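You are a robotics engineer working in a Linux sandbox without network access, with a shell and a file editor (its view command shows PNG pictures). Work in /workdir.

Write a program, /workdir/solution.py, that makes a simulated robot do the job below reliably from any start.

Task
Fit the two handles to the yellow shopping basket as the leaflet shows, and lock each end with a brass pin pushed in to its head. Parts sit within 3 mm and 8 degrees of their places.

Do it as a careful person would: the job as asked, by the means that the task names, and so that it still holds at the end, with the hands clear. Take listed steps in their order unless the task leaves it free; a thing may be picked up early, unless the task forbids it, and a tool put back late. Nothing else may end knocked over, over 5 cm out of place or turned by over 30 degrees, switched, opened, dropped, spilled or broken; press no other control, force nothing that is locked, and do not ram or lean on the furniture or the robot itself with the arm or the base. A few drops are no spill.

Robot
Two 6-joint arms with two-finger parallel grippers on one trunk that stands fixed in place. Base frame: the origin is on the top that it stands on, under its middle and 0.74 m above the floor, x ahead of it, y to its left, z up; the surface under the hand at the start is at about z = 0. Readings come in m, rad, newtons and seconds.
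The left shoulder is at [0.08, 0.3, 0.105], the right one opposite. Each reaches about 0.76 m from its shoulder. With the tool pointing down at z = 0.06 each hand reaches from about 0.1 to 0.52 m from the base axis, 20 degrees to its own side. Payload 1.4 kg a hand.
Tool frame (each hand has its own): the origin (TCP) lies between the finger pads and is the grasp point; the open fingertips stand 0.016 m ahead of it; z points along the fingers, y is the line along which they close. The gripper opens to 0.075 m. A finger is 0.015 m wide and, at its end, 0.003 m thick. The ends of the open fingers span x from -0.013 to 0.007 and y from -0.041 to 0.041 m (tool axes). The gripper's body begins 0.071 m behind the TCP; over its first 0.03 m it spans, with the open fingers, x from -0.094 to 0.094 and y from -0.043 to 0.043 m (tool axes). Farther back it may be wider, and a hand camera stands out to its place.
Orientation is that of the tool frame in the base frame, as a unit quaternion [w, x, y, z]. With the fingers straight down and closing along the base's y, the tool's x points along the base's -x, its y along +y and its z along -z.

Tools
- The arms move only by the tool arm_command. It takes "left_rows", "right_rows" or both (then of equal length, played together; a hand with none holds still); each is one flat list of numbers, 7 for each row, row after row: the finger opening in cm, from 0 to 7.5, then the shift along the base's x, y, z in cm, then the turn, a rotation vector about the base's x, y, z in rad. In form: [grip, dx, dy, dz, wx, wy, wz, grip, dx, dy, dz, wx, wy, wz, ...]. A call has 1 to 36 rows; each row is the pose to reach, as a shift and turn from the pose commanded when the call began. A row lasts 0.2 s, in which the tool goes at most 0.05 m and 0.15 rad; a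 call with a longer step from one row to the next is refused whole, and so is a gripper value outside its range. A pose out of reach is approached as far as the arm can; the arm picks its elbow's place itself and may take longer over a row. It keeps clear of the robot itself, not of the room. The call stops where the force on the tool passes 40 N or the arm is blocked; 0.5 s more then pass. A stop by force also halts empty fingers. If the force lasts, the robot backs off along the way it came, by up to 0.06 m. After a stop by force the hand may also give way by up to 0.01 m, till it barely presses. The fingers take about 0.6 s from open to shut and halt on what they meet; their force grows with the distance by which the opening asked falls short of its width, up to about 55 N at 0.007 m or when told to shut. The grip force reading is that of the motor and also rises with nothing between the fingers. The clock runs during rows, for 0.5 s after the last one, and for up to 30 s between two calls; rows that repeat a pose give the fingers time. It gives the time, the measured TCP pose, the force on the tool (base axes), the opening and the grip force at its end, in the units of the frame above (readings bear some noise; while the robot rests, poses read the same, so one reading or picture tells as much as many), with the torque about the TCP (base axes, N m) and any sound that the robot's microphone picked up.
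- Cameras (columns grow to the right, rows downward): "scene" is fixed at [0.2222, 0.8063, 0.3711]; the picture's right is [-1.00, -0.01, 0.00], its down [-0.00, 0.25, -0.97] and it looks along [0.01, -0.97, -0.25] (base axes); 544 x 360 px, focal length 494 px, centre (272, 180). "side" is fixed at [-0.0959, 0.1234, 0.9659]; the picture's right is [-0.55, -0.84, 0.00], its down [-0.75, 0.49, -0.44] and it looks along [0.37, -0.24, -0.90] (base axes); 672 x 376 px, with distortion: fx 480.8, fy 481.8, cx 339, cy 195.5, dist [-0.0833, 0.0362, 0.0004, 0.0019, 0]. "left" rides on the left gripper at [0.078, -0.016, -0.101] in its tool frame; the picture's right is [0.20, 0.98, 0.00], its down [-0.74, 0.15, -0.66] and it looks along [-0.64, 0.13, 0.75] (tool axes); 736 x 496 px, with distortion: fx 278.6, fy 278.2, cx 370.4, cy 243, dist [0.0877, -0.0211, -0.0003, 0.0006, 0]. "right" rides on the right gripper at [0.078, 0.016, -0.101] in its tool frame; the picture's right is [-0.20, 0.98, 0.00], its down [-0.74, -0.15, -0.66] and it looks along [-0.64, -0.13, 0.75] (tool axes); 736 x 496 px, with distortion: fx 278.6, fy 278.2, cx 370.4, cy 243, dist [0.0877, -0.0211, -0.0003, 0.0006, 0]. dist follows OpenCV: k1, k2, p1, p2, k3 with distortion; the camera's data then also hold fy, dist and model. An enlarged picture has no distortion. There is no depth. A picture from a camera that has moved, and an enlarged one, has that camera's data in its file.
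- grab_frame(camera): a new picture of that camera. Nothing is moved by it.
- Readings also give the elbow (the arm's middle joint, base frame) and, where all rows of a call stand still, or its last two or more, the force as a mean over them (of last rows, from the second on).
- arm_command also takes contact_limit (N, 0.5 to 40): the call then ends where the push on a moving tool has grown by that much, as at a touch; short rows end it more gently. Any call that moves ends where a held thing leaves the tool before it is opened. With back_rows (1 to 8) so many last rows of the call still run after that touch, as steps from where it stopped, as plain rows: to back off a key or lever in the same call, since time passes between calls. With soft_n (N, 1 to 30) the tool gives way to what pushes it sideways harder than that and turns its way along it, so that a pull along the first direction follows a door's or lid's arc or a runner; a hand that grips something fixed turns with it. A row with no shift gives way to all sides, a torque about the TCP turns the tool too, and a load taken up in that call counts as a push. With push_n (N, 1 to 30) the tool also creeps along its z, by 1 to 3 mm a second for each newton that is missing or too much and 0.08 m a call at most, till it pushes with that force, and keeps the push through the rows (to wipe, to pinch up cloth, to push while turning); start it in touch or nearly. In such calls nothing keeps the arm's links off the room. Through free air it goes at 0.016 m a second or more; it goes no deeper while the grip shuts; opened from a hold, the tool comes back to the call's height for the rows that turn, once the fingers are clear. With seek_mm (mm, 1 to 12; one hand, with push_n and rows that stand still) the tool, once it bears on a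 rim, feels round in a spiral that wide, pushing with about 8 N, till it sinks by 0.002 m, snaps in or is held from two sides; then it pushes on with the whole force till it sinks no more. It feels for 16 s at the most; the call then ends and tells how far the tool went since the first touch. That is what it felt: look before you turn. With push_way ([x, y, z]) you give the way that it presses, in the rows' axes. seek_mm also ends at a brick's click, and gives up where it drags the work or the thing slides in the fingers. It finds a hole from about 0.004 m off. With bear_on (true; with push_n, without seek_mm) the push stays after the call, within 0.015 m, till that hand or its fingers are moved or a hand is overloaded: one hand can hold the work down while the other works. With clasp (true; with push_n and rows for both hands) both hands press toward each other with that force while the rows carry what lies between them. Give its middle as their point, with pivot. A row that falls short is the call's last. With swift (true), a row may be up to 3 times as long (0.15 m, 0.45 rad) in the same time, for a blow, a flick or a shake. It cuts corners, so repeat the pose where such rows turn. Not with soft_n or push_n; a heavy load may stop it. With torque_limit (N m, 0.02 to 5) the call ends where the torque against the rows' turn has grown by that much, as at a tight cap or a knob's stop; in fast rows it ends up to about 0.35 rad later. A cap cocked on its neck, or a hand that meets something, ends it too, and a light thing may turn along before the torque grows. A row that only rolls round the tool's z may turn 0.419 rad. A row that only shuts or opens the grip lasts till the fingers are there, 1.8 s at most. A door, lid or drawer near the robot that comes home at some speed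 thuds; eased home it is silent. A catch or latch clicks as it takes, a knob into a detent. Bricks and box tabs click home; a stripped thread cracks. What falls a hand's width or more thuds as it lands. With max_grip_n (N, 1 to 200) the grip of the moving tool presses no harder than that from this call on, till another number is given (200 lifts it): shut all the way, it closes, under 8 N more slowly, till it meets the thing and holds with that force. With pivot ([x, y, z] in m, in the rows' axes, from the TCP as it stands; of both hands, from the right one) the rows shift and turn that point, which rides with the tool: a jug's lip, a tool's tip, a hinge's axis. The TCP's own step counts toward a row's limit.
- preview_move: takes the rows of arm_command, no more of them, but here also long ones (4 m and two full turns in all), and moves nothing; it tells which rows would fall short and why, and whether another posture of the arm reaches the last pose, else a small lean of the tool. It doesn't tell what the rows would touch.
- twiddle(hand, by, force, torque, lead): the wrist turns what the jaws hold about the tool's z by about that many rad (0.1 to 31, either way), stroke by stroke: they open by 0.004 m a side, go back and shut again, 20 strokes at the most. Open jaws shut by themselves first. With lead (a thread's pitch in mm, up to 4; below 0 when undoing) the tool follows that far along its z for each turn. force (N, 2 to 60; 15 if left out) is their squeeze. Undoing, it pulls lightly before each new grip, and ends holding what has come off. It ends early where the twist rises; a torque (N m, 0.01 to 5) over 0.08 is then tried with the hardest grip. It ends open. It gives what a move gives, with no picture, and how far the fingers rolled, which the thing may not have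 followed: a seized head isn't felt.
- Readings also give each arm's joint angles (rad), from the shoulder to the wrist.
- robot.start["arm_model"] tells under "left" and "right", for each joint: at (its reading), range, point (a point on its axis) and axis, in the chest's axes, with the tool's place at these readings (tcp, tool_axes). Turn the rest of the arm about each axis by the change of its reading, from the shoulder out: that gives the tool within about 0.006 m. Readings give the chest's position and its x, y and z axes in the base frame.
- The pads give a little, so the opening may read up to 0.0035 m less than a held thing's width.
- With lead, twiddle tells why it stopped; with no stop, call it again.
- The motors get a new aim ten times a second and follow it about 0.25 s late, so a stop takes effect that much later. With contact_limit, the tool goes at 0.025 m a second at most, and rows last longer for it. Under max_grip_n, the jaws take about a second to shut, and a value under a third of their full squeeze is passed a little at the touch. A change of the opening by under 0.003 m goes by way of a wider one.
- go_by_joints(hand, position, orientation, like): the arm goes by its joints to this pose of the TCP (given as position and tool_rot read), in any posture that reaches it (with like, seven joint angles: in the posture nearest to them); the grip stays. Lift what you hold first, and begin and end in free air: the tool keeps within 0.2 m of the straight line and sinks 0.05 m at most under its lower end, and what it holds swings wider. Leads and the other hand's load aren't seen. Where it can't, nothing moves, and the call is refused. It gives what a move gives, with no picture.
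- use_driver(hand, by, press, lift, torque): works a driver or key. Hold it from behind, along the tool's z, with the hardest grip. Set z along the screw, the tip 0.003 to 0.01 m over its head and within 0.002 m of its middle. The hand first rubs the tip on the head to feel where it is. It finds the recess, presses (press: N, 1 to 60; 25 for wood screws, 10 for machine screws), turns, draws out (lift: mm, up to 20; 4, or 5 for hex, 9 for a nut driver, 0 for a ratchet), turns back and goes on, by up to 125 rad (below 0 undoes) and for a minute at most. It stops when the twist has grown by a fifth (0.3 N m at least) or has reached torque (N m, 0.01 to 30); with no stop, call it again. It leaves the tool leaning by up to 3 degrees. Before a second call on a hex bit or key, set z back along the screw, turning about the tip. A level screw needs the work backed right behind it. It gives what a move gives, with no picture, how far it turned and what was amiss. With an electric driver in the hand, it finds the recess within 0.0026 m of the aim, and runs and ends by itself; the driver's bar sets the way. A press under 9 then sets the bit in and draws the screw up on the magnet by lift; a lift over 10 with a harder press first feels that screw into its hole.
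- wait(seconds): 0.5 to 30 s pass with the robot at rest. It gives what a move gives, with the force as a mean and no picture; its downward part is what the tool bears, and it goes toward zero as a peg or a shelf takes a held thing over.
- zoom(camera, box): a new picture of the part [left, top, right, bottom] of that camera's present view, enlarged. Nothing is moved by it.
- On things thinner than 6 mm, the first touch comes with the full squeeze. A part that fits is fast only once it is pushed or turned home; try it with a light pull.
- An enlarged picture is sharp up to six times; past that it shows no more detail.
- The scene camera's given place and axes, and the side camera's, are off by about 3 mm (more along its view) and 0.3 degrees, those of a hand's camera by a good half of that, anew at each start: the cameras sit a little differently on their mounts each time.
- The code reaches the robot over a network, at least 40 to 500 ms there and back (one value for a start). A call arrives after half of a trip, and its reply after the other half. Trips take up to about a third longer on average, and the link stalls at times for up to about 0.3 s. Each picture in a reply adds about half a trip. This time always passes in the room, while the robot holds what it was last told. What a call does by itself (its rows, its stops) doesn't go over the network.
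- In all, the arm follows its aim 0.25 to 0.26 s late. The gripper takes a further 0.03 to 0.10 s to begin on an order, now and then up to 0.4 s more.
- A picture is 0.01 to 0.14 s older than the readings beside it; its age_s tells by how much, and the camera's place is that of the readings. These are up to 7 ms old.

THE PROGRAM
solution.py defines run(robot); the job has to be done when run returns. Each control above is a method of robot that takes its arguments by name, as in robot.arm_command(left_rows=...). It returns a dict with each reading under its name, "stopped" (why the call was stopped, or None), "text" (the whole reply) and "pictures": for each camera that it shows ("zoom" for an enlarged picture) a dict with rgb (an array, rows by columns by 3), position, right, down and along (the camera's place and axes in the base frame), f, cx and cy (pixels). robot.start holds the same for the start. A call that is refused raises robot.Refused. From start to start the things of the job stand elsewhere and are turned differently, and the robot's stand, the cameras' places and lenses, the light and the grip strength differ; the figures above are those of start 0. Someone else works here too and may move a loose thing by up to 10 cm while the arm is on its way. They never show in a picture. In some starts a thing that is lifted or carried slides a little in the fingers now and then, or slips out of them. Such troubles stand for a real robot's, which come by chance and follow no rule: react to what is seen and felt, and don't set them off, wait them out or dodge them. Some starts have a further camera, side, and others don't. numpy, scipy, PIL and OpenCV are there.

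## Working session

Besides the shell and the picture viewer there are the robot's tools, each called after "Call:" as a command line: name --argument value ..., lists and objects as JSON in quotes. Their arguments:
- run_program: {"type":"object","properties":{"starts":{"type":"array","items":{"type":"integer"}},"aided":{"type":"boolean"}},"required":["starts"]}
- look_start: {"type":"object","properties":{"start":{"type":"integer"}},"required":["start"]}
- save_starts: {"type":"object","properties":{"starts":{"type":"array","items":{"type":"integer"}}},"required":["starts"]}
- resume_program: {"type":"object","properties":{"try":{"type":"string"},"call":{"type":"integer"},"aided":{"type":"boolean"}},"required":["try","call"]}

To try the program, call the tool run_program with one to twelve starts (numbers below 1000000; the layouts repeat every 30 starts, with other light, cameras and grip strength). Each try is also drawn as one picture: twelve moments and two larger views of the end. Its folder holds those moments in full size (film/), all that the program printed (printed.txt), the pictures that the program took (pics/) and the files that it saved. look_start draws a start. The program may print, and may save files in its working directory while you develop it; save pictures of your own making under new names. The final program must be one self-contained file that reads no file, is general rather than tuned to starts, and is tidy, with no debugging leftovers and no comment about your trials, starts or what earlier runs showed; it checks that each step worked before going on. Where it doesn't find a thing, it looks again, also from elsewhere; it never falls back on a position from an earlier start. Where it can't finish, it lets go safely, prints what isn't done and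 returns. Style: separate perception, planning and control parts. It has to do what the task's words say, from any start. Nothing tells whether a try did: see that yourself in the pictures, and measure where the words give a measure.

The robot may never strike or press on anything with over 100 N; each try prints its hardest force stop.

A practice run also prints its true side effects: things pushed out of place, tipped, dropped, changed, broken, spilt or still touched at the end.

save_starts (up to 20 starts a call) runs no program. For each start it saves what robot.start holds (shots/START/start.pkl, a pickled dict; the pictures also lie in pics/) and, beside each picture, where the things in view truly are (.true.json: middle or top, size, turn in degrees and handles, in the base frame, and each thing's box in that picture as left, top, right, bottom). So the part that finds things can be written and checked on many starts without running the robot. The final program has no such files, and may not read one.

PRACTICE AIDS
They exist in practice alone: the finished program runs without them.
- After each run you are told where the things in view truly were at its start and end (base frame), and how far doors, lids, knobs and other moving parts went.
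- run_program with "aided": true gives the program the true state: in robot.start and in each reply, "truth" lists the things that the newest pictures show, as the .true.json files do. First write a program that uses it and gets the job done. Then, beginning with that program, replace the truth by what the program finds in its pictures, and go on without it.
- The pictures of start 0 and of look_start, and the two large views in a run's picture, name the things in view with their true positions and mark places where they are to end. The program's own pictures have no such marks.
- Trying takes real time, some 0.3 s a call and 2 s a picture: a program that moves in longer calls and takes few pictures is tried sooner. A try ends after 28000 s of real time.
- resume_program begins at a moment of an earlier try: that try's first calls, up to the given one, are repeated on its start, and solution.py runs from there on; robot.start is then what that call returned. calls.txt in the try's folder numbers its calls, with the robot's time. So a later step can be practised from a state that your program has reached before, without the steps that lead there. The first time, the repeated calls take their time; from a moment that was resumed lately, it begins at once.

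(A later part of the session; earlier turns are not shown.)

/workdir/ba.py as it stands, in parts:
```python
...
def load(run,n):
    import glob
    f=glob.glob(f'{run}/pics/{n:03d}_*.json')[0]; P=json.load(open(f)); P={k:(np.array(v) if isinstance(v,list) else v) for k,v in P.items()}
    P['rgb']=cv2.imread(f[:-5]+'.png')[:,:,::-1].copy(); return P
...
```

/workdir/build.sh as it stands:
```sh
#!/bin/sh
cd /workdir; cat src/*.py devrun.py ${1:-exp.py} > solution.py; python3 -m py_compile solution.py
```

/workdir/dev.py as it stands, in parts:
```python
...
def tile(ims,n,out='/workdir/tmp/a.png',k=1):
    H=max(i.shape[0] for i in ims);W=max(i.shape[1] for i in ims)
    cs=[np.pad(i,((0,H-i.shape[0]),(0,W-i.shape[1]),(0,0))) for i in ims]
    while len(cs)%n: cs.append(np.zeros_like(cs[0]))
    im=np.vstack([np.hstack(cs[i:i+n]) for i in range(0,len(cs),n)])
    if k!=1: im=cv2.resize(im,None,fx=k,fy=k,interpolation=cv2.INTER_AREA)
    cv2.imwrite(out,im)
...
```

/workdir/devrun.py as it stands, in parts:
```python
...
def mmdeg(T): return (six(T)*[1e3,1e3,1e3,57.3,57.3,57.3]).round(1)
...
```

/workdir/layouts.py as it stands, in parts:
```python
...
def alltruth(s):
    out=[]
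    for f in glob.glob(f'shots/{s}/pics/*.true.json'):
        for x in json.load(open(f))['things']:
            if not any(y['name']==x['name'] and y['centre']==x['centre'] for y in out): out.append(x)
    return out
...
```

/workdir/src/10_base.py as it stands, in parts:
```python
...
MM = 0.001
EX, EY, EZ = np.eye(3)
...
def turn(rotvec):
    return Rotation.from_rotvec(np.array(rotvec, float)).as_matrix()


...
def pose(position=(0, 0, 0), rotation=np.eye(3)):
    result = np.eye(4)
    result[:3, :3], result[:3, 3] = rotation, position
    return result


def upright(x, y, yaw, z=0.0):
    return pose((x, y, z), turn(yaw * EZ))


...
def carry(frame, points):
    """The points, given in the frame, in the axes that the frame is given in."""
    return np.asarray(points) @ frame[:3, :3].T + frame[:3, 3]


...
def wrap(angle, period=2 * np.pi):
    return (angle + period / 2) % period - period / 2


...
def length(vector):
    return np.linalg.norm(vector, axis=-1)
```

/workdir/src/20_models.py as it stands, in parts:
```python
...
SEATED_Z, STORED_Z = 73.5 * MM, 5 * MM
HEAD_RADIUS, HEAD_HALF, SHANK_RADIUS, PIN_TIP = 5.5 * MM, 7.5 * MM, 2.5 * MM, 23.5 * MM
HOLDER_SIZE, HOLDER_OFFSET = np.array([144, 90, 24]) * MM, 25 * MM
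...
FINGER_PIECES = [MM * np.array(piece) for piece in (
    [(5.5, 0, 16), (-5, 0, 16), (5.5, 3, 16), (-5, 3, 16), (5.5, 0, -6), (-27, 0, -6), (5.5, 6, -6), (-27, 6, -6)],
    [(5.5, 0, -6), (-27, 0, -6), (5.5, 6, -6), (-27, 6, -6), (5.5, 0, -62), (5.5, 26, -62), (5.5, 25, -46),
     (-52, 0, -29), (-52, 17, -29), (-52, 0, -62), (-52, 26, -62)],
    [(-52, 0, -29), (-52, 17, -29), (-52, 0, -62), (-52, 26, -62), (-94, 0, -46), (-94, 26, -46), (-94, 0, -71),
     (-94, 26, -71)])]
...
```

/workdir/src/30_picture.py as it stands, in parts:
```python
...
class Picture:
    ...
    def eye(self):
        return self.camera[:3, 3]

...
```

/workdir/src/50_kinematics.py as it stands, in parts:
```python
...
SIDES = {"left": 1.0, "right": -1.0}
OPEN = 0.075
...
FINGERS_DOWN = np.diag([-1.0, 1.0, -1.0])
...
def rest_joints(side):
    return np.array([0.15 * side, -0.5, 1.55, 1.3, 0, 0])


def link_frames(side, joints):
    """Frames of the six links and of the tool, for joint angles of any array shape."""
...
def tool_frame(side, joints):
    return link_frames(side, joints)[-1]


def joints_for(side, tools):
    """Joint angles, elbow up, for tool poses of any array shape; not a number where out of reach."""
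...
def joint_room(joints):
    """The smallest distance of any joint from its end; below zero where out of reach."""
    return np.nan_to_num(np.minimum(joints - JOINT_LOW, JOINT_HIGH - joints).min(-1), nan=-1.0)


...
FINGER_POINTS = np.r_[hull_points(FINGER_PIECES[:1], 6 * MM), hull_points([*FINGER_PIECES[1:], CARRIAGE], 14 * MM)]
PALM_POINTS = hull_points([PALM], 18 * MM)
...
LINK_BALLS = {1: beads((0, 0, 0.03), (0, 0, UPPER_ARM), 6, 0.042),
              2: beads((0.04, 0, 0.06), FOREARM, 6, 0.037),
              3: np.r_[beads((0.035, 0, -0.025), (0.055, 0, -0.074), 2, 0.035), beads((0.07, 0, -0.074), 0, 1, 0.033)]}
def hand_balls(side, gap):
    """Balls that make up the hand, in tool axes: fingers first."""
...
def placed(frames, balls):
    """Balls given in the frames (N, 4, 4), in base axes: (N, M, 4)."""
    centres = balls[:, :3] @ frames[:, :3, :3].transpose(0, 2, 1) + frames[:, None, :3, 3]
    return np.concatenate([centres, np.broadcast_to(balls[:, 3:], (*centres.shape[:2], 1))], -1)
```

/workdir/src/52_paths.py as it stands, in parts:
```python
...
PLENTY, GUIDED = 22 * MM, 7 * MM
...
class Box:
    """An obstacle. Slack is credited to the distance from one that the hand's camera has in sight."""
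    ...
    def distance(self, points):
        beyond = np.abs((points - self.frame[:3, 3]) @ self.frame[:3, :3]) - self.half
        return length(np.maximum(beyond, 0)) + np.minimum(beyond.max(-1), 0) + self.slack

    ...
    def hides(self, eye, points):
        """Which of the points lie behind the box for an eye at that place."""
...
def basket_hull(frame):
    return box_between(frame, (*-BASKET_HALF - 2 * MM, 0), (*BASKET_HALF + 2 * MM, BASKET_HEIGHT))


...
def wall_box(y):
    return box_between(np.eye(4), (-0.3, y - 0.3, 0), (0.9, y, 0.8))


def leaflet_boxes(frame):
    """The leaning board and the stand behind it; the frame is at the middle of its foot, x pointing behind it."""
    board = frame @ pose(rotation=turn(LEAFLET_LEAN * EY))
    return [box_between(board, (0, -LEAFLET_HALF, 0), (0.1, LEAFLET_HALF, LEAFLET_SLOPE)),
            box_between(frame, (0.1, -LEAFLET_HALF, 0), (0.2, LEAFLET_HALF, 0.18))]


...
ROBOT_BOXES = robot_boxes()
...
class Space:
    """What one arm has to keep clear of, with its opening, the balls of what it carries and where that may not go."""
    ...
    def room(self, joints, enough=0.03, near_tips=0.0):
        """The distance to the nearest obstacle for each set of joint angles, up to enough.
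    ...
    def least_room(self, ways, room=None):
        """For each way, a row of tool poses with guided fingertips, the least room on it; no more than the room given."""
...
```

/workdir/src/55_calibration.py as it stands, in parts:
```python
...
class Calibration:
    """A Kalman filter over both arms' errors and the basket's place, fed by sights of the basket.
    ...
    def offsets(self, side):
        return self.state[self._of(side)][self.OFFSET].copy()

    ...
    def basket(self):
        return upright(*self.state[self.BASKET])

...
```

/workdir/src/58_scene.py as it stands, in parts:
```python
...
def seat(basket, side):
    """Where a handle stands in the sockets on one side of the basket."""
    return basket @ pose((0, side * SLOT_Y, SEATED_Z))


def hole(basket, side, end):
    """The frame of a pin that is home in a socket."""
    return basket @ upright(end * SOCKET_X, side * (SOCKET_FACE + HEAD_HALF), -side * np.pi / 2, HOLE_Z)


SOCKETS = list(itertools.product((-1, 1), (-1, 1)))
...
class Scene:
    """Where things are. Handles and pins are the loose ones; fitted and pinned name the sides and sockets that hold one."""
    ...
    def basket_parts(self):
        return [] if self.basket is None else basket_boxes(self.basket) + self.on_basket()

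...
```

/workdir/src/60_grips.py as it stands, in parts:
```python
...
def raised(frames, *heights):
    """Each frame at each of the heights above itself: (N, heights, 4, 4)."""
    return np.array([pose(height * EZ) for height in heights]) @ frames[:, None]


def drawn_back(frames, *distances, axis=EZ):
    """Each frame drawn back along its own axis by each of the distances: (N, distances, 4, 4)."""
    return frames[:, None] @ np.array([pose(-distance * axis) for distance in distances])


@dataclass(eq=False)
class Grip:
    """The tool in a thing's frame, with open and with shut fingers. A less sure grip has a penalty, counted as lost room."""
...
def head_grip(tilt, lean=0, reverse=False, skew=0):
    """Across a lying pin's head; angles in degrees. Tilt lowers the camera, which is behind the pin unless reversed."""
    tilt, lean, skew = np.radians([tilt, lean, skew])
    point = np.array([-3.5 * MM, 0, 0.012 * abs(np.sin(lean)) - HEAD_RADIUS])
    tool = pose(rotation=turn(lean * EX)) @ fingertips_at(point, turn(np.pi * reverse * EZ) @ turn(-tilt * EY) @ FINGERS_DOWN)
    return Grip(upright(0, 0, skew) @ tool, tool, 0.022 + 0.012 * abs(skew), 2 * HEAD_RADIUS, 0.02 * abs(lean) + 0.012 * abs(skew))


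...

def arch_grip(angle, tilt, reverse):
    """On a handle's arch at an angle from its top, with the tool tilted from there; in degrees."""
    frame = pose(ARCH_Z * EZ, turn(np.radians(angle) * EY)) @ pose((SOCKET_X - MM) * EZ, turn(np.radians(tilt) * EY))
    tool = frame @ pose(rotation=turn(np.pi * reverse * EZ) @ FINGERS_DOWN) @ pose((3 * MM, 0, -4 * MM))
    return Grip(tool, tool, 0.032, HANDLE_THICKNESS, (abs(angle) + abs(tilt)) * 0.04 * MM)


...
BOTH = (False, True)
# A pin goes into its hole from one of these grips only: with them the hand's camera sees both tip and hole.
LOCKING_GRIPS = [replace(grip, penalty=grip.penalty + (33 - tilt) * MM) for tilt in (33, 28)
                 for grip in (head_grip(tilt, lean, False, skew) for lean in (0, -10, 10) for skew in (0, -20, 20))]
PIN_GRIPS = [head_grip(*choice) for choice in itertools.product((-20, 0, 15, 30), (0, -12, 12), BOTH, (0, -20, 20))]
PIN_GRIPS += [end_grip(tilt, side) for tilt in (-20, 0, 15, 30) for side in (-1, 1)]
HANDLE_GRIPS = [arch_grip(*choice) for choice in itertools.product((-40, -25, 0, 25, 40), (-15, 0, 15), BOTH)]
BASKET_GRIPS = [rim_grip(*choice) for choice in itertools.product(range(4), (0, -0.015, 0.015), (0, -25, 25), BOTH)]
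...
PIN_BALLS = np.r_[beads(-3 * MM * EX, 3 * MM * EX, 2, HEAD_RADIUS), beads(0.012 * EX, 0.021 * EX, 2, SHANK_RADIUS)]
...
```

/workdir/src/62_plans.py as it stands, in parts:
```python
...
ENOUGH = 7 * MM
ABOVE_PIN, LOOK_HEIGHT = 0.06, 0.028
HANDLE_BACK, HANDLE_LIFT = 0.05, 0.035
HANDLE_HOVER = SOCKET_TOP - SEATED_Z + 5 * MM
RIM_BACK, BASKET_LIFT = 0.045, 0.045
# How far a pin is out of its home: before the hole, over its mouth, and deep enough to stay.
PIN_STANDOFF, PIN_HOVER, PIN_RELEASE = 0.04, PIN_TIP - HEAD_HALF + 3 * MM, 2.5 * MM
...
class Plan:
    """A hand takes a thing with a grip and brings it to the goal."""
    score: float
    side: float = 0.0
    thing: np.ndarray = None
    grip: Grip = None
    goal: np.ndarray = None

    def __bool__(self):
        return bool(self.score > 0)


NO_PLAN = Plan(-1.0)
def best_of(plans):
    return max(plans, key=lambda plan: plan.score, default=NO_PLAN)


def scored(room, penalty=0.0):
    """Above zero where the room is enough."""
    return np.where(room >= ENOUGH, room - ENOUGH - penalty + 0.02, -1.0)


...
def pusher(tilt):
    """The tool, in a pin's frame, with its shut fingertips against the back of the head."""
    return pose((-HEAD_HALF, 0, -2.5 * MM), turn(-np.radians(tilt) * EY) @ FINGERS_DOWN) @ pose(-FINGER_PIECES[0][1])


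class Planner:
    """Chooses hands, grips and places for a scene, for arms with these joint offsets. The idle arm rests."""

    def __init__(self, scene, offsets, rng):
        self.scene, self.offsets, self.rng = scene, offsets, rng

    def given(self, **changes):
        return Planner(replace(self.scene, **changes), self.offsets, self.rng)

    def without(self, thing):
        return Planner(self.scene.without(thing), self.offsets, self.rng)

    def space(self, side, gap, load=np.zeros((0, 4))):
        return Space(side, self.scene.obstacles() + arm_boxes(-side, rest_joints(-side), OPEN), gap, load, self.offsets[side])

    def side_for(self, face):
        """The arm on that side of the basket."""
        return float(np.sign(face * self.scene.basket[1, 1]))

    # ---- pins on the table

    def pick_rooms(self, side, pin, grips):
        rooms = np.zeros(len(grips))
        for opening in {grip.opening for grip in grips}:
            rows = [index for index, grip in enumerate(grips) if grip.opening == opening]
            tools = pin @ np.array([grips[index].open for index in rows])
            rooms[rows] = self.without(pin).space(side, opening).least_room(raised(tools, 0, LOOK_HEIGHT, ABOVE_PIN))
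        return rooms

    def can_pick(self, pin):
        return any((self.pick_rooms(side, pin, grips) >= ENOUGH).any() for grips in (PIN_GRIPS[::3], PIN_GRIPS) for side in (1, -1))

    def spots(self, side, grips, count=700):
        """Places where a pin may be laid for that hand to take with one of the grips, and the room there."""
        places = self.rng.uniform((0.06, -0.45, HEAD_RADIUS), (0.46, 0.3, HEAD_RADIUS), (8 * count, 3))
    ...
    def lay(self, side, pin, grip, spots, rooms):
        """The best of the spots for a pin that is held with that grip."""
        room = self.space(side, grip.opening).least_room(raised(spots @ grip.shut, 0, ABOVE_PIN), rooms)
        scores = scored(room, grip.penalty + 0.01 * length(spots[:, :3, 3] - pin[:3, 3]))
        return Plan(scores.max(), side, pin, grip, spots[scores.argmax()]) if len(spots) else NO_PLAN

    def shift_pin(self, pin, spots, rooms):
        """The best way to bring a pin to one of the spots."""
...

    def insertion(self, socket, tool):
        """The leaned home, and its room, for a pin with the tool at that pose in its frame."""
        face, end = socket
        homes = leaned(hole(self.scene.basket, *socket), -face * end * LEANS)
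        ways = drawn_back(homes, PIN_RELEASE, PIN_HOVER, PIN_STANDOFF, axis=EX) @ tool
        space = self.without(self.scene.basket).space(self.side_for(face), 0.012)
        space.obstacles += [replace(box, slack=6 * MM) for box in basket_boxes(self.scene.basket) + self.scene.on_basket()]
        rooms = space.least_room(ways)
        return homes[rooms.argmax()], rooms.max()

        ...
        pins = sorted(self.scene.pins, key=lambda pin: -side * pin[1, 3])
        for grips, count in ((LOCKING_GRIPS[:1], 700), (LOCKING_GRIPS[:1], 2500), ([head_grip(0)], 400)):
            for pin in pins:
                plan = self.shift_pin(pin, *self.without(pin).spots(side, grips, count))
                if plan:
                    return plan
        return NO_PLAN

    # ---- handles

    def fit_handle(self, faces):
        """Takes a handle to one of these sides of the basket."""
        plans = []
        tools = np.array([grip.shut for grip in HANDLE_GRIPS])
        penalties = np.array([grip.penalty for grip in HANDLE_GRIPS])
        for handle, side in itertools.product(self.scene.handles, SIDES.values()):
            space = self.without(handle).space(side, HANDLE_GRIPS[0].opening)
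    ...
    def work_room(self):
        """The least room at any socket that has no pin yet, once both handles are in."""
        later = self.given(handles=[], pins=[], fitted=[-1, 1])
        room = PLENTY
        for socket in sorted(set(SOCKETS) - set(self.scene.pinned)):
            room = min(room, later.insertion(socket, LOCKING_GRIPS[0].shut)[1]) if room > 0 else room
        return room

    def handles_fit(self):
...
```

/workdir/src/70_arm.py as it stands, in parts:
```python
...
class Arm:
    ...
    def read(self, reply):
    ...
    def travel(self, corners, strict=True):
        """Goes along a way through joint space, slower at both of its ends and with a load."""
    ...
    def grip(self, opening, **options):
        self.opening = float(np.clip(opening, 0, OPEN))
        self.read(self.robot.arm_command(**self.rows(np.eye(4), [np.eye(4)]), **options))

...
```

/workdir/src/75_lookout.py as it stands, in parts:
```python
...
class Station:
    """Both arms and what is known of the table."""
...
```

```bash
cd /workdir && python3 - <<'EOF'
def sub(f,a,b,n=1):
    s=open(f).read(); assert s.count(a)>=1,(f,a); open(f,'w').write(s.replace(a,b) if n==0 else s.replace(a,b,n))
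f='/workdir/src/60_grips.py'
s=open(f).read()
a=s.index('# A pin goes into its hole from'); b=s.index('PIN_GRIPS = [head_grip')
s=s[:a]+'''# Families of grips from which a pin can go into its hole; the first of each is the plain one.
LOCKING_GRIPS = [[head_grip(tilt, lean, reverse, skew) for lean in (0, -12, 12) for skew in (0, -20, 20)]
                 for tilt, reverse in ((0, True), (-12, True), (13, True), (33, False), (28, False))]
'''+s[b:]
s=s.replace('''def arch_grip(''','''def pusher(tilt, reverse):
    """Shut fingertips against the back of a pin's head."""
    tool = pose((-HEAD_HALF, 0, -2.5 * MM), turn(np.pi * reverse * EZ) @ turn(-np.radians(tilt) * EY) @ FINGERS_DOWN)
    tool = tool @ pose(-FINGER_PIECES[0][0 if reverse else 1])
    return Grip(tool, tool, 0, 0)


def arch_grip(''')
s=s.replace('''HANDLE_GRIPS = ''','''PUSHERS = [pusher(*choice) for choice in ((-10, True), (-25, True), (0, True), (45, False), (38, False), (30, False))]
HANDLE_GRIPS = ''')
open(f,'w').write(s)

f='/workdir/src/62_plans.py'
s=open(f).read()
a=s.index('# How far a pin is out'); b=s.index('@dataclass\nclass Plan')
s=s[:a]+'''# How far a pin is out of its home: well before the hole, and with its tip at the mouth.
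PIN_STANDOFF, PIN_HOVER = 0.04, PIN_TIP - HEAD_HALF + 3 * MM
LEANS = np.radians([0, 10, -10, 20, -20, 24, -24, 28, -28, 32, -32, 36, -36])
CAMERA_PLACE = np.array([0.078, 0, -0.101])


'''+s[b:]
a=s.index('def scored('); b=s.index('class Planner')
s=s[:a]+s[b:]
s=s.replace('''    """Chooses hands, grips and places for a scene, for arms with these joint offsets. The idle arm rests."""

    def __init__(self, scene, offsets, rng):
        self.scene, self.offsets, self.rng = scene, offsets, rng

    def given(self, **changes):
        return Planner(replace(self.scene, **changes), self.offsets, self.rng)

    def without(self, thing):
        return Planner(self.scene.without(thing), self.offsets, self.rng)
''','''    """Chooses hands, grips and places for a scene, for arms with these joint offsets. The idle arm rests.

    Daring lets it stray from the best choice by that much room, so that a failed one is not simply repeated.
    """

    def __init__(self, scene, offsets, rng, daring=0.0):
        self.scene, self.offsets, self.rng, self.daring = scene, offsets, rng, daring

    def given(self, **changes):
        return Planner(replace(self.scene, **changes), self.offsets, self.rng, self.daring)

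    def without(self, thing):
        return Planner(self.scene.without(thing), self.offsets, self.rng, self.daring)

    def scored(self, room, penalty=0.0):
        """Above zero where the room is enough."""
        return np.where(room >= ENOUGH, room - penalty + 0.03 + self.daring * self.rng.random(np.shape(room)), -1.0)
''')
s=s.replace('= scored(','= self.scored(')
a=s.index('    def pick_rooms('); b=s.index('    def can_pick')
s=s[:a]+'''    def pick_rooms(self, side, pin, grips):
        """The room for each grip; none where the hand's camera would not see the pin on the way down."""
        ways = raised(pin @ np.array([grip.open for grip in grips]), 0, LOOK_HEIGHT, ABOVE_PIN)
        eyes = ways[:, 1:, :3, :3] @ (CAMERA_PLACE - 0.016 * side * EY) + ways[:, 1:, :3, 3]
        hiding = [basket_hull(self.scene.basket), *map(holder_box, self.scene.holders)]
        hidden = np.any([box.hides(eyes[:, :, None], carry(pin, PIN_BALLS[:, :3])) for box in hiding], (0, 3)).all(1)
        rooms = np.where(hidden, -1, PLENTY)
        for opening in {grip.opening for grip in grips}:
            rows = [index for index, grip in enumerate(grips) if grip.opening == opening]
            rooms[rows] = self.without(pin).space(side, opening).least_room(ways[rows], rooms[rows])
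        return rooms

'''+s[b:]
a=s.index('    def insertion('); b=s.index('    # ---- handles')
s=s[:a]+'''    def insertion(self, side, socket, grip):
        """Brings a pin that is held, or pushed, with that grip into the socket; the goal is leaned about its axis."""
        homes = hole(self.scene.basket, *socket) @ np.array([pose(rotation=turn(lean * EX)) for lean in LEANS])
        ways = drawn_back(homes, 2 * MM, PIN_HOVER, PIN_STANDOFF, axis=EX) @ grip.shut
        space = self.without(self.scene.basket).space(side, grip.width + MM)
        space.obstacles += [replace(box, slack=6 * MM) for box in self.scene.basket_parts()]
        rooms = space.least_room(ways)
        scores = self.scored(rooms, 6 * MM * np.abs(LEANS))
        return Plan(scores.max(), side, None, grip, homes[scores.argmax()], rooms[scores.argmax()])

    def ways_in(self, socket):
        """Each hand and family of grips that can serve the socket, as (plan, grips), best first."""
        ways = [(self.insertion(side, socket, grips[0]), grips) for side in SIDES.values() for grips in LOCKING_GRIPS]
        return sorted((way for way in ways if way[0]), key=lambda way: -way[0].score)

    def push(self, socket, near=0):
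        """Presses a pin home with shut fingers, by choice with the hand on the near side."""
        plans = [self.insertion(side, socket, grip) for side in SIDES.values() for grip in PUSHERS]
        return best_of([replace(plan, score=plan.score + 6 * MM * (plan.side == near)) for plan in plans if plan])

    def lock(self, socket):
        """Takes a pin as it lies and puts it into the socket."""
        plans = []
        for (way, grips), pin in itertools.product(self.ways_in(socket), self.scene.pins):
            picks = self.pick_rooms(way.side, pin, grips)
            scores = self.scored(np.minimum(picks, way.room), np.array([grip.penalty for grip in grips]) - 0.2 * (picks + way.room))
            plans.append(Plan(scores.max(), way.side, pin, grips[scores.argmax()], way.goal, min(picks[scores.argmax()], way.room)))
        return best_of(plans)

    def stage(self, socket):
        """Lays a pin so that it can be taken to the socket, or else where the socket's hand can take it at all."""
        ways = self.ways_in(socket)[:3]
        choices = [(way.side, grips[:1], count) for count in (700, 2500) for way, grips in ways]
        for side, grips, count in choices + [(way.side, [head_grip(0)], 400) for way, _ in ways[:1]]:
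            for pin in sorted(self.scene.pins, key=lambda pin: -side * pin[1, 3]):
                plan = self.shift_pin(pin, *self.without(pin).spots(side, grips, count))
                if plan:
                    return plan
        return NO_PLAN

'''+s[b:]
s=s.replace('''    goal: np.ndarray = None

    def __bool__''','''    goal: np.ndarray = None
    room: float = -1.0

    def __bool__''')
s=s.replace("room = min(room, later.insertion(socket, LOCKING_GRIPS[0].shut)[1]) if room > 0 else room","room = min(room, max([way.room for way, _ in later.ways_in(socket)], default=-1.0)) if room > 0 else room")
open(f,'w').write(s)
EOF
cat > scenes.py <<'EOF'
from layouts import *
import time
def truthscene(s):
    t=alltruth(s); g=lambda n:[x for x in t if x['name']==n]
    F=lambda x,z=0:upright(*x['centre'][:2],wrap(np.radians(x['yaw']+90),np.pi),z)
    sc=Scene(F(g('shopping basket')[0])); sc.handles=[F(x,STORED_Z) for x in g('basket handle')]
    sc.holders=[F(x) for x in g('handle holder')]
    for h in sc.handles:
        if not any(length(h[:2,3]-o[:2,3])<.04 for o in sc.holders): sc.holders.append(h@pose((0,HOLDER_OFFSET*np.sign(h[1,3]-sc.basket[1,3]),-STORED_Z)))
    sc.pins=[upright(*x['centre'][:2],np.radians(x['yaw']+90),.0055)@pose((-.008,0,0)) for x in g('brass pin') if x['tilt']>45]
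    l=g('leaflet'); lf=F(l[0])@pose((-.0965,0,0)) if l else pose((.5,0,0))
    sc.others=[wall_box(-.56),*leaflet_boxes(lf)]+[Box(upright(*x['centre'][:2],np.radians(x['yaw']),x['centre'][2]),np.array(x['size'])/2+.004) for x in t if x['name'] not in('shopping basket','basket handle','handle holder','brass pin','leaflet')]
    return sc
def planner(sc,seed=0): return Planner(sc,{1:np.zeros(6),-1:np.zeros(6)},np.random.default_rng(seed))
def loadscene(run,i=0):
    k=pickle.load(open(run+'/scenes.pkl','rb'))[i]; d=dict(k['scene']); d['others']=[Box(*b) for b in d['others']]
    c=Calibration(); c.state=k['state']; c.covariance=k['cov']
    return Planner(Scene(**d),{s:c.offsets(s) for s in(1,-1)},np.random.default_rng(0))
EOF
cat > t.py <<'EOF'
from scenes import *
for s in range(30):
    t0=time.time(); P=planner(truthscene(s)); sc=P.scene
    h=P.fit_handle([-1,1]); ok=P.handles_fit()
    L=P.given(handles=[],fitted=[-1,1]); out=[]
    for so in SOCKETS:
        w=L.ways_in(so); out.append('%s%d:%2.0f/%d'%('LR'[int(w[0][0].side<0)],LOCKING_GRIPS.index(w[0][1]),w[0][0].room*1e3,len(w)) if w else '   --  ')
    print(s,mmdeg(sc.basket)[[0,1,5]],'handles',ok,*out,'pick',''.join('-+'[L.can_pick(p)] for p in sc.pins),'%.1fs'%(time.time()-t0))
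EOF
python3 t.py
```

```text
0 [ 208. -104.   12.] handles True R1:21/3 R1:21/2 R1:21/5 R0:16/3 pick ++++ 1.6s
1 [372.  46.  -2.] handles True L0:21/4 R1: 9/1 L1:21/5 L1:21/2 pick ++++ 1.5s
2 [329.  65. -14.] handles True L1:21/5 R3:19/2 L1:21/5 L1:21/2 pick ++++ 1.6s
3 [294.  10.  -1.] handles True L0:21/4 R1:13/3 L3:19/4 L1:21/3 pick +-- 2.0s
4 [290.  60.   0.] handles False L0:21/4 R3:11/2 L1:21/5 L1:21/2 pick ++++ 1.5s
5 [280.  47.  -1.] handles True L0:21/4 R3:15/2 L1:19/4 L1:21/3 pick ++++ 1.4s
6 [290.  10.   0.] handles False L0:21/4 R1:15/3 L3:19/3 L1:21/4 pick ++++ 1.9s
7 [332. -52.  -6.] handles True R3:19/4 R1:21/3 R0:21/4 L1:19/1 pick ++++ 1.7s
8 [267.  88.  -2.] handles False L0:21/5 R3:19/3 L1:21/4 L1:21/2 pick --+ 1.5s
9 [326. -49. -17.] handles True L0:21/4 R3:15/3 L1:21/5 L1:21/2 pick +++ 1.5s
10 [197.   -26.   -86.01] handles True    --   L1:18/6 L1:21/5 R1:21/5 pick +++ 1.7s
11 [223. -30. -26.] handles False L0:21/2 R3:19/2 L1:21/5 L1:21/3 pick ++++ 1.7s
12 [272. -24.   7.] handles True R1:21/5 R1:21/2 R0:21/4 L3:19/2 pick +++ 1.4s
13 [325. -60.  30.] handles False R1:21/3 R1:21/2 R1:21/5 L3:19/3 pick ++++ 1.4s
14 [173.   -23.    88.01] handles True R1:21/5 L1:21/5 R2:13/1    --   pick ++-+ 1.8s
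15 [ 356. -139.   44.] handles False R1:21/3 R1:20/2 R1:21/5 R1:21/4 pick ++++ 1.3s
16 [206. -44.   7.] handles False R1:15/3 R1:21/4 R0:21/4 L3:19/3 pick ++++ 1.5s
17 [210. -66.  -2.] handles False    --   R1:21/4 R0:21/4 L3:19/3 pick +-++ 1.4s
18 [285.   9.  -3.] handles True L0:21/4 R1:13/3 L3:19/4 L1:21/3 pick +-++ 2.0s
19 [255.   7.  29.] handles False R1:21/5 R1:21/2 R1:21/5 L3:19/2 pick ++++ 1.5s
20 [273.  16.  -2.] handles True L0:21/4 R3:15/3 L3:19/4 L1:21/4 pick ++++ 1.4s
21 [217.  15.  20.] handles False R1:21/5 R1:21/2 R0:12/2 L3:19/2 pick -+++ 1.6s
22 [359.   -49.    80.01] handles True R2:13/1    --   R1:21/5 R1:21/4 pick ++++ 1.5s
23 [255.   -70.   -88.01] handles True L0:16/5 R1:21/6 L2:13/1 R2: 8/1 pick ++ 1.7s
24 [180.   -70.   -85.01] handles False    --   R0:14/4 L1:21/5 R1:21/5 pick ++++ 1.8s
25 [265.   -54.    86.01] handles True R0:16/2 L0:21/4 L1:21/6 L1:19/4 pick ++++ 1.9s
26 [189.   -62.    89.01] handles True R1:21/5 L1:21/5 L1:16/4    --   pick ++++ 1.6s
27 [271.   -25.    81.01] handles True R2:13/1    --   R1:21/6 L1:21/6 pick ++++ 1.6s
28 [ 233.   -101.     85.01] handles False R1:21/3 R1:20/5 R0:16/5 R0:15/3 pick ++++ 1.9s
29 [287. 138.   2.] handles False L1:21/5 L0:13/3 L1:21/4 L1:21/2 pick ++++ 1.6s
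```

```bash
cd /workdir && cat > t.py <<'EOF'
from scenes import *
tools = np.array([grip.shut for grip in HANDLE_GRIPS])
for s in (4,6,8,11,13,15,16,19,24,28,29):
    P=planner(truthscene(s)); sc=P.scene; o=[]
    for h in sc.handles:
        for side in (1,-1):
            sp=P.without(h).space(side,.032)
            picks = sp.least_room(np.concatenate([drawn_back(h @ tools, 0, HANDLE_BACK), raised(h @ tools, HANDLE_LIFT)], 1))
            r=[]
            for face in(-1,1):
              P2=P.given(handles=[],fitted=[-face]); sp2=P2.space(side,.032); best=-1
              for yaw in(0,np.pi):
                goal = seat(sc.basket, face) @ upright(0, 0, yaw)
                ways = np.concatenate([raised(goal @ tools, HANDLE_HOVER + 0.015, 0), drawn_back(goal @ tools, HANDLE_BACK)], 1)
                best=max(best,sp2.least_room(ways,picks).max())
              r.append(int(max(best*1e3,-9)))
            o.append('y%+.2f %s pick %d put %s'%(h[1,3],'LR'[side<0],max(picks.max()*1e3,-9),r))
    print(s,*o,sep=' | ')
EOF
python3 t.py
```

```text
4 | y+0.25 L pick 21 put [-9, -2] | y+0.25 R pick -9 put [-9, -9] | y-0.13 L pick 22 put [22, 17] | y-0.13 R pick 18 put [12, -6]
6 | y+0.20 L pick 22 put [6, 17] | y+0.20 R pick -9 put [-9, -9] | y-0.17 L pick 22 put [22, 22] | y-0.17 R pick 22 put [14, 11]
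8 | y+0.29 L pick 22 put [-1, 4] | y+0.29 R pick -9 put [-9, -9] | y-0.07 L pick -3 put [-7, -6] | y-0.07 R pick 20 put [5, -9]
11 | y+0.14 L pick 22 put [22, 22] | y+0.14 R pick 22 put [-9, -9] | y-0.20 L pick -9 put [-9, -9] | y-0.20 R pick 22 put [-9, -9]
13 | y+0.14 L pick 22 put [-9, -9] | y+0.14 R pick 22 put [22, 22] | y-0.25 L pick -9 put [-9, -9] | y-0.25 R pick 22 put [-1, -1]
15 | y+0.05 L pick 22 put [-9, -9] | y+0.05 R pick 22 put [22, 22] | y-0.32 L pick -9 put [-9, -9] | y-0.32 R pick 22 put [-1, -1]
16 | y+0.11 L pick 15 put [-9, -9] | y+0.11 R pick 9 put [0, 6] | y-0.21 L pick -9 put [-9, -9] | y-0.21 R pick 14 put [-9, -9]
19 | y+0.18 L pick 22 put [-9, -9] | y+0.18 R pick -9 put [-9, -9] | y-0.17 L pick 3 put [-9, -9] | y-0.17 R pick 22 put [22, 22]
24 | y+0.09 L pick 22 put [22, 22] | y+0.09 R pick 22 put [22, 22] | y-0.28 L pick -9 put [-9, -9] | y-0.28 R pick 21 put [0, 0]
28 | y+0.07 L pick 22 put [22, 22] | y+0.07 R pick 22 put [22, 22] | y-0.34 L pick -9 put [-9, -9] | y-0.34 R pick 14 put [1, 1]
29 | y+0.31 L pick 5 put [-9, -2] | y+0.31 R pick -9 put [-9, -9] | y-0.07 L pick 22 put [22, 21] | y-0.07 R pick 22 put [7, -9]
```

```bash
cd /workdir && cat > t.py <<'EOF'
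from scenes import *
ch=list(itertools.product((-55,-40, -25, 0, 25, 40,55), (-15, 0, 15), BOTH)); tools=np.array([arch_grip(*c).shut for c in ch])
for s,hi,side,face in ((4,0,1,1),(11,1,-1,-1),(16,1,-1,-1),(24,1,-1,-1)):
    P=planner(truthscene(s)); sc=P.scene; h=sc.handles[hi]
    sp=P.without(h).space(side,.032); print('start',s,mmdeg(h),mmdeg(seat(sc.basket,face)))
    goal=seat(sc.basket,face)
    W=np.concatenate([drawn_back(h @ tools, 0, HANDLE_BACK), raised(h @ tools, HANDLE_LIFT),raised(goal @ tools, HANDLE_HOVER + 0.015,HANDLE_HOVER, 0), drawn_back(goal @ tools, HANDLE_BACK)], 1)
    q=joints_for(side,W); R=sp.room(q,PLENTY,GUIDED); J=joint_room(q)
    for c,r,j,qq in zip(ch,R,J,q):
        if not c[2] and c[0]<=0 and c[1]<=0: print(c[:2],np.clip(r*1e3,-9,99).astype(int),j.round(2),qq[0].round(2),qq[3].round(2))
EOF
python3 t.py
```

```text
start 4 [232. 252.   5.   0.   0. -15.] [290.  140.5  73.5   0.    0.    0. ]
(-55, -15) [-9 -9 -9 22 22 22 22] [-1.12 -1.07 -1.12  0.4   0.4   0.4   0.13] [ 3.12 -0.77  2.89  2.23  0.23  3.06] [-1.3  -0.59  2.2   0.89  1.13  0.89]
(-55, 0) [-9 -9 -9 22 22 22 22] [ 0.03 -1.03  0.15  0.45  0.51  0.65  0.26] [-0.34 -1.5   2.7   0.99  0.07  0.05] [-1.14 -0.49  2.01  1.08  0.84  0.89]
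(-40, -15) [-9 -9 -9 22 22 22 22] [ 0.1  -1.07  0.21  0.47  0.52  0.66  0.29] [-0.32 -1.43  2.67  0.94  0.05  0.03] [-1.09 -0.47  1.97  1.07  0.81  0.84]
(-40, 0) [-9 -9 -9 22 22 22 22] [0.45 0.31 0.45 0.29 0.34 0.49 0.23] [-0.29 -1.09  2.53  1.    0.02  0.02] [-0.92 -0.34  1.76  1.25  0.54  0.79]
(-25, -15) [-9 -8 -1 22 22 22 22] [0.51 0.34 0.48 0.29 0.35 0.49 0.25] [-0.28 -1.03  2.5   0.97  0.01  0.02] [-0.88 -0.31  1.72  1.24  0.52  0.75]
(-25, 0) [-2 13 14 22 22 22 22] [0.45 0.24 0.33 0.09 0.16 0.31 0.1 ] [-0.28 -0.73  2.35  1.09  0.01  0.01] [-0.74 -0.14  1.5   1.44  0.29  0.69]
(0, -15) [21 22 22 -9 22 22 -9] [ 0.39  0.18  0.25 -0.06  0.01  0.17 -0.04] [-0.27 -0.46  2.19  1.15  0.    0.01] [-0.62  0.06  1.27  1.59  0.15  0.6 ]
(0, 0) [22 22 22 -9 -9 -9 -9] [ 0.22  0.02  0.08 -0.31 -0.23 -0.05 -0.29] [-0.27 -0.2   2.03  1.32 -0.    0.01] [-0.53  0.29  1.01  1.84 -0.    0.53]
start 11 [ 230. -204.    5.    0.    0.    6.] [ 187.71 -102.35   73.5     0.      0.    -26.  ]
(-55, -15) [-8 -9 -9 -9 -9 -9 -9] [ 0.13 -0.62 -0.02 -0.77 -0.71 -0.61 -0.73] [ 1.76 -0.72  2.69  1.41 -1.21 -1.83] [ 1.71  0.28  1.56  2.3  -0.89 -2.67]
(-55, 0) [11 -9 21 -9 -9 -9 -9] [ 0.44 -0.18  0.33 -0.57 -0.51 -0.35 -0.57] [ 1.39 -0.96  2.62  1.1  -0.9  -1.09] [ 1.62  0.15  1.49  2.1  -0.8  -2.33]
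(-40, -15) [19 -9 22 -9 -9 -9 -9] [ 0.46 -0.11  0.4  -0.58 -0.52 -0.37 -0.59] [ 1.29 -0.98  2.6   1.03 -0.86 -0.95] [ 1.59  0.14  1.46  2.12 -0.82 -2.3 ]
(-40, 0) [22 22 22 -9 -9 -9 -9] [ 0.52  0.2   0.41 -0.41 -0.35 -0.19 -0.43] [ 0.94 -0.86  2.48  1.01 -0.5  -0.71] [ 1.45  0.04  1.43  1.94 -0.65 -2.  ]
(-25, -15) [22 22 22 -9 -9 -9 -9] [ 0.56  0.26  0.45 -0.41 -0.35 -0.19 -0.43] [ 0.87 -0.83  2.45  0.98 -0.46 -0.64] [ 1.41  0.03  1.41  1.94 -0.66 -1.95]
(-25, 0) [22 22 22 -9 -9 -9 -9] [ 0.46  0.24  0.33 -0.3  -0.23 -0.08 -0.3 ] [ 0.67 -0.61  2.3   1.08 -0.23 -0.52] [ 1.23 -0.03  1.39  1.83 -0.43 -1.7 ]
(0, -15) [22 22 22 -9 -9 -9 -9] [ 0.39  0.19  0.26 -0.25 -0.19 -0.03 -0.25] [ 0.52 -0.38  2.14  1.14 -0.11 -0.41] [ 1.02 -0.04  1.36  1.79 -0.26 -1.47]
(0, 0) [22 22 22 -9 -9 -9 -9] [ 0.23  0.03  0.09 -0.26 -0.19 -0.04 -0.24] [ 0.44 -0.15  1.98  1.31 -0.   -0.34] [ 0.83 -0.01  1.36  1.79 -0.   -1.28]
start 16 [ 188. -210.    5.    0.    0.   -1.] [ 215.81 -123.9    73.5     0.      0.      7.  ]
(-55, -15) [-9 -9 -9 -9 -9 22 -9] [-0.6  -0.79 -0.6  -0.12 -0.06  0.09 -0.42] [ 2.13 -0.25  2.59  1.78 -0.91 -2.66] [ 1.76 -0.39  2.05  1.65 -1.22 -1.76]
(-55, 0) [-9 -9 -9 22 22 22 -9] [-0.08 -0.44 -0.22  0.07  0.12  0.26 -0.16] [ 1.86 -0.58  2.52  1.61 -0.89 -2.08] [ 1.56 -0.45  1.95  1.47 -0.95 -1.35]
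(-40, -15) [-9 -9 -9 22 22 22 -9] [-0.05 -0.38 -0.19  0.11  0.16  0.3  -0.14] [ 1.78 -0.63  2.49  1.59 -0.93 -1.95] [ 1.51 -0.46  1.92  1.43 -0.94 -1.26]
(-40, 0) [ 1 -9 19 22 22 22 -9] [ 0.19 -0.17  0.07  0.09  0.15  0.29 -0.  ] [ 1.37 -0.78  2.43  1.35 -0.68 -1.34] [ 1.29 -0.4   1.78  1.44 -0.63 -1.06]
(-25, -15) [ 6 -9 22 22 22 22 22] [ 0.24 -0.12  0.13  0.11  0.17  0.31  0.03] [ 1.26 -0.79  2.41  1.29 -0.66 -1.2 ] [ 1.23 -0.39  1.75  1.42 -0.61 -1.  ]
(-25, 0) [21 22 22 22 22 22 -9] [ 0.29  0.06  0.17  0.01  0.07  0.21 -0.01] [ 0.9  -0.71  2.32  1.25 -0.34 -0.87] [ 1.03 -0.26  1.59  1.53 -0.34 -0.86]
(0, -15) [22 22 22 -9 -9 22 -9] [ 0.3   0.09  0.17 -0.08 -0.02  0.13 -0.07] [ 0.63 -0.53  2.22  1.24 -0.16 -0.63] [ 0.86 -0.1   1.43  1.62 -0.17 -0.72]
(0, 0) [22 -9 22 -9 -9 -9 -9] [ 0.19 -0.    0.05 -0.26 -0.19 -0.03 -0.25] [ 0.49 -0.31  2.11  1.35 -0.   -0.5 ] [ 0.74  0.08  1.26  1.8  -0.   -0.62]
start 24 [ 239. -279.    5.    0.    0.   23.] [ 99.81 -77.02  73.5    0.     0.   -85.01]
(-55, -15) [-9 -9 -9 -9 -9 -9 -9] [-0.19 -0.8  -0.35 -1.   -1.28 -1.08 -1.  ] [-1.42 -0.71  2.73  1.73  1.14  2.22] [ 1.51   nan   nan   nan -0.14 -3.09]
(-55, 0) [-9 -9 -9 -9 -9 -9 -9] [ 0.33 -0.41  0.24 -1.16 -1.06 -0.99 -1.  ] [-0.85 -1.12  2.63  1.21  0.89  1.04] [ 1.5   0.79  0.61  2.7  -0.13 -3.05]
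(-40, -15) [-9 -9 -9 -9 -9 -9 -9] [ 0.39 -0.36  0.35 -1.17 -1.07 -0.99 -1.  ] [-0.7  -1.15  2.62  1.1   0.82  0.85] [ 1.5   0.75  0.64  2.7  -0.13 -3.05]
(-40, 0) [-9  5 -4 -9 -9 -9 -9] [ 0.49  0.16  0.39 -0.95 -0.95 -0.95 -0.97] [-0.27 -0.99  2.51  1.04  0.41  0.55] [ 1.48  0.52  0.86  2.45 -0.11 -3.  ]
(-25, -15) [-9  7  1 -9 -9 -9 -9] [ 0.53  0.23  0.43 -0.94 -0.94 -0.94 -0.96] [-0.2  -0.95  2.48  1.01  0.37  0.48] [ 1.47  0.48  0.89  2.46 -0.12 -3.  ]
(-25, 0) [ 0 18 17 -9 -9 -9 -9] [ 0.44  0.22  0.32 -0.89 -0.89 -0.89 -0.9 ] [-0.01 -0.7   2.33  1.1   0.17  0.37] [ 1.45  0.25  1.11  2.21 -0.09 -2.95]
(0, -15) [21 22 22 -9 -9 -9 -9] [ 0.38  0.18  0.25 -0.83 -0.83 -0.83 -0.85] [ 0.11 -0.45  2.18  1.16  0.07  0.28] [ 1.4   0.02  1.32  2.06 -0.07 -2.89]
(0, 0) [22 22 22 -9 -9 -9 -9] [ 0.22  0.02  0.08 -0.76 -0.76 -0.76 -0.76] [ 0.17 -0.2   2.02  1.32 -0.    0.23] [ 1.34 -0.21  1.53  1.82 -0.   -2.82]
```

```bash
cd /workdir && cat > exp.py <<'EOF'
LIMIT=500
def go(robot):
    S=Station(robot); rng=np.random.default_rng(int(robot.start['right_position'][2]*1e4)); out=[]
    for arm in S.arms.values(): arm.travel([arm.joints, arm.joints - (0, 0.25, 0, 0, 0, 0), rest_joints(arm.side)], strict=False)
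    for arm in S.arms.values():
        sd=arm.side; N=40000
        P=rng.uniform((0.03,-.15,0.02),(.32,.42,.25),(N,3))*(1,sd,1)
        Rm=Rotation.from_rotvec(np.c_[rng.normal(size=(N,2))*.4,np.zeros(N)]).as_matrix()@Rotation.from_rotvec(np.outer(rng.uniform(-3.14,3.14,N),EZ)).as_matrix()@FINGERS_DOWN
        T=np.tile(np.eye(4),(N,1,1)); T[:,:3,:3]=Rm; T[:,:3,3]=P
        q=joints_for(sd,T); ok=joint_room(q)>.08; T,q=T[ok][:5000],q[ok][:5000]
        sp=Space(sd,[],arm.gap); r=sp.room(q,.04,1e-6); k=np.flatnonzero((r>-.03)&(r<.022))[:330]
        for i in k:
            way=tool_frame(sd,np.linspace(arm.angles,q[i],9)[1:])
            try: t=robot.preview_move(**arm.rows(arm.reading,way))['text']
            except robot.Refused as e: t='refused '+str(e)
            out.append((sd,q[i],r[i],t))
    pickle.dump(out,open('prev.pkl','wb')); print(len(out))
EOF
./build.sh
```

```text
(no output)
```

Call:
run_program --starts '[4]'

```text
start 4: the program ran to its end; ended at 59 s after 662 calls; force stops 0; side effects: none; picture: runs/020_start4/film.png
truly, at the start (base frame, m): shopping basket middle [0.29, 0.06, 0.055], turned -90.0 degrees; basket handle middle [0.232, 0.252, 0.065], turned -105.0 degrees; brass pin middle [0.179, 0.183, 0.006], turned 66.0 degrees; brass pin middle [0.356, 0.186, 0.006], turned -8.0 degrees; basket handle middle [0.191, -0.13, 0.065], turned -96.0 degrees; brass pin middle [0.1, 0.061, 0.006], turned 173.0 degrees; brass pin middle [0.328, -0.09, 0.006], turned 86.0 degrees; wing nut middle [0.325, 0.395, 0.01], turned -20.0 degrees; strap guide middle [0.265, 0.37, 0.017], turned -90.0 degrees; handle holder middle [0.238, 0.276, 0.012], turned -105.0 degrees; brass spacer middle [0.265, 0.425, 0.011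], turned -90.0 degrees; wing nut middle [0.325, 0.47, 0.01], turned -70.0 degrees; roller middle [0.2, 0.385, 0.011], turned -90.0 degrees; brass spacer middle [0.265, 0.475, 0.011], turned -90.0 degrees; leaflet middle [0.517, 0.057, 0.133], turned -91.0 degrees; roller middle [0.2, 0.455, 0.011], turned -90.0 degrees
truly, at the end (base frame, m): shopping basket middle [0.29, 0.06, 0.055], turned -90.0 degrees; basket handle middle [0.232, 0.252, 0.065], turned -105.0 degrees; brass pin middle [0.179, 0.183, 0.006], turned 66.0 degrees; brass pin middle [0.356, 0.186, 0.006], turned -8.0 degrees; basket handle middle [0.191, -0.13, 0.065], turned -96.0 degrees; brass pin middle [0.1, 0.061, 0.006], turned 173.0 degrees; brass pin middle [0.328, -0.09, 0.006], turned 86.0 degrees; strap guide middle [0.265, 0.37, 0.017], turned -90.0 degrees; handle holder middle [0.238, 0.276, 0.012], turned -105.0 degrees; wing nut middle [0.325, 0.395, 0.01], turned -20.0 degrees; roller middle [0.2, 0.385, 0.011], turned -90.0 degrees; brass spacer middle [0.265, 0.425, 0.011], turned -90.0 degrees; brass spacer middle [0.265, 0.475, 0.011], turned -90.0 degrees; roller middle [0.2, 0.455, 0.011], turned -90.0 degrees; wing nut middle [0.325, 0.47, 0.01], turned -70.0 degrees; handle holder middle [0.188, -0.155, 0.012], turned -96.0 degrees
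660
real 209 s cpu 6 calls 662 sim 4.8
```

```bash
cd /workdir && cat > t.py <<'EOF'
from dev import *
import re,collections
D=pickle.load(open('runs/020_start4/prev.pkl','rb'))
print(D[0][3]);print(D[5][3])
print(collections.Counter(re.sub(r'[-\d.]+','#',d[3])[:200] for d in D).most_common(8))
EOF
python3 t.py
```

```text
every row is in reach
every row is in reach
[('every row is in reach', 356), ("right hand would fall short: row # (row #: the arm would meet the robot's body; short by # m and # rad; no clear posture reaches the last pose from here; it does with the tool turned by [#, #, #] rad ", 87), ("left hand would fall short: row # (row #: the arm would meet the robot's body; short by # m and # rad; no clear posture reaches the last pose from here; it does with the tool turned by [#, #, #] rad a", 74), ("right hand would fall short: row # (row #: the arm would meet the robot's body; short by # m and # rad; no clear posture reaches the last pose from here)", 31), ("left hand would fall short: row # (row #: the arm would meet the robot's body; short by # m and # rad; no clear posture reaches the last pose from here)", 30), ("left hand would fall short: row #, # (row #: the arm would meet the robot's body; short by # m and # rad; no clear posture reaches the last pose from here)", 15), ("right hand would fall short: row #, # (row #: the arm would meet the robot's body; short by # m and # rad; no clear posture reaches the last pose from here)", 13), ("left hand would fall short: row #, # (row #: the arm would meet the robot's body; short by # m and # rad; no clear posture reaches the last pose from here; it does with the tool turned by [#, #, #] ra", 12)]
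```

```bash
cd /workdir && cat > t.py <<'EOF'
from dev import *
import re,collections
D=pickle.load(open('runs/020_start4/prev.pkl','rb'))
def parts(sd,q):
    frames=link_frames(sd,q[None]); hand=hand_balls(sd,OPEN)
    upper, fore, wrist = (placed(frames[index], balls) for index, balls in LINK_BALLS.items())
    h=placed(frames[-1],hand); link=np.concatenate([upper,fore[:,:4]],1)
    ap=(length(h[:, :, None, :3] - link[:, None, :, :3]) - h[:, :, None, 3] - link[:, None, :, 3])[0]
    i,j=np.unravel_index(ap.argmin(),ap.shape); out=[(ap.min()-.002,'link',i)]
    allb=np.concatenate([h,wrist,fore],1)[0]
    for k,b in enumerate(ROBOT_BOXES):
        d=b.distance(allb[:,:3])-allb[:,3]; out.append((d.min(),['foot','foot','skirt','skirt','plate','plate','post','post','post','mast'][k],d.argmin()))
    d,w,i=min(out); n=len(hand); nf=2*len(FINGER_POINTS)
    return d,w,'finger' if i<nf else 'palm' if i<nf+len(PALM_POINTS) else 'motor' if i<n-10 else 'cam' if i<n else 'wrist' if i<n+3 else 'fore'
G=collections.defaultdict(list)
for sd,q,r,t in D:
    m=re.search(r'fall short: row ([\d, ]+)',t); bad=bool(m) and '8' in m.group(1)
    d,w,p=parts(sd,q)
    if abs(d-r)<.006: G[w,p].append((d*1e3,bad))
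for k,v in sorted(G.items()):
    v.sort(); print(k,len(v),' '.join(('%d'%d if b else '[%d]'%d) for d,b in v if (b and d>-8) or (not b and d<6))[:420], 'maxbad',max([round(d) for d,b in v if b],default=None))
EOF
python3 t.py
```

```text
('foot', 'cam') 70 [-14] [-13] [-9] [-6] [-6] -5 [-5] [-4] -4 [-2] [0] [0] [4] [4] [4] [4] 7 maxbad 8
('foot', 'finger') 145 [-13] [-13] [-8] [-7] -7 -7 -6 -6 -5 -5 -5 -5 -5 -4 -4 [-4] [-4] [-4] [-4] -3 -2 -2 -2 -2 -2 -2 [-1] -1 [-1] -1 0 0 [0] [0] [0] [0] 0 1 [2] 2 2 [2] [3] [3] [4] [4] [5] [5] [5] [5] [5] 14 maxbad 14
('foot', 'motor') 2  maxbad -13
('foot', 'palm') 2  maxbad -19
('foot', 'wrist') 2 [3] maxbad None
('link', 'cam') 96 [-11] [-9] -7 [-7] [-5] [-4] [-2] [0] [0] [0] [0] [0] [0] [1] [2] [2] [3] [3] [3] [4] [4] 4 [4] [5] [5] maxbad 5
('link', 'finger') 5 -5 -3 -3 18 21 maxbad 22
('link', 'palm') 1  maxbad -30
('mast', 'cam') 35 [-11] [-7] -7 [-5] [-3] [0] [0] [4] [4] [5] [5] maxbad -8
('mast', 'finger') 39 [-6] [-5] -4 -4 [-2] [-1] [0] [0] [0] [1] 14 15 maxbad 16
('mast', 'fore') 2  maxbad -11
('mast', 'motor') 5 [-4] maxbad -29
('mast', 'palm') 9 0 12 maxbad 12
('mast', 'wrist') 10 [-13] [-4] -3 maxbad -4
('post', 'cam') 10 [-8] [-8] [-1] [1] [2] maxbad -12
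('post', 'finger') 82 [-9] [-9] -7 -7 [-6] -5 [-3] [-3] [-3] [-3] [0] [0] [0] [0] [0] [1] 1 [1] [2] 2 [3] [4] [4] [4] [4] [4] [5] [5] [5] [5] 13 15 17 maxbad 18
('post', 'motor') 2 6 maxbad 7
('post', 'palm') 3 -6 [-2] maxbad -7
('post', 'wrist') 1 10 maxbad 10
('skirt', 'cam') 2 -3 [-2] maxbad -3
('skirt', 'finger') 39 [-6] -6 -6 -5 -5 -4 -4 0 0 1 [1] 1 1 2 [4] 5 6 9 9 maxbad 9
```

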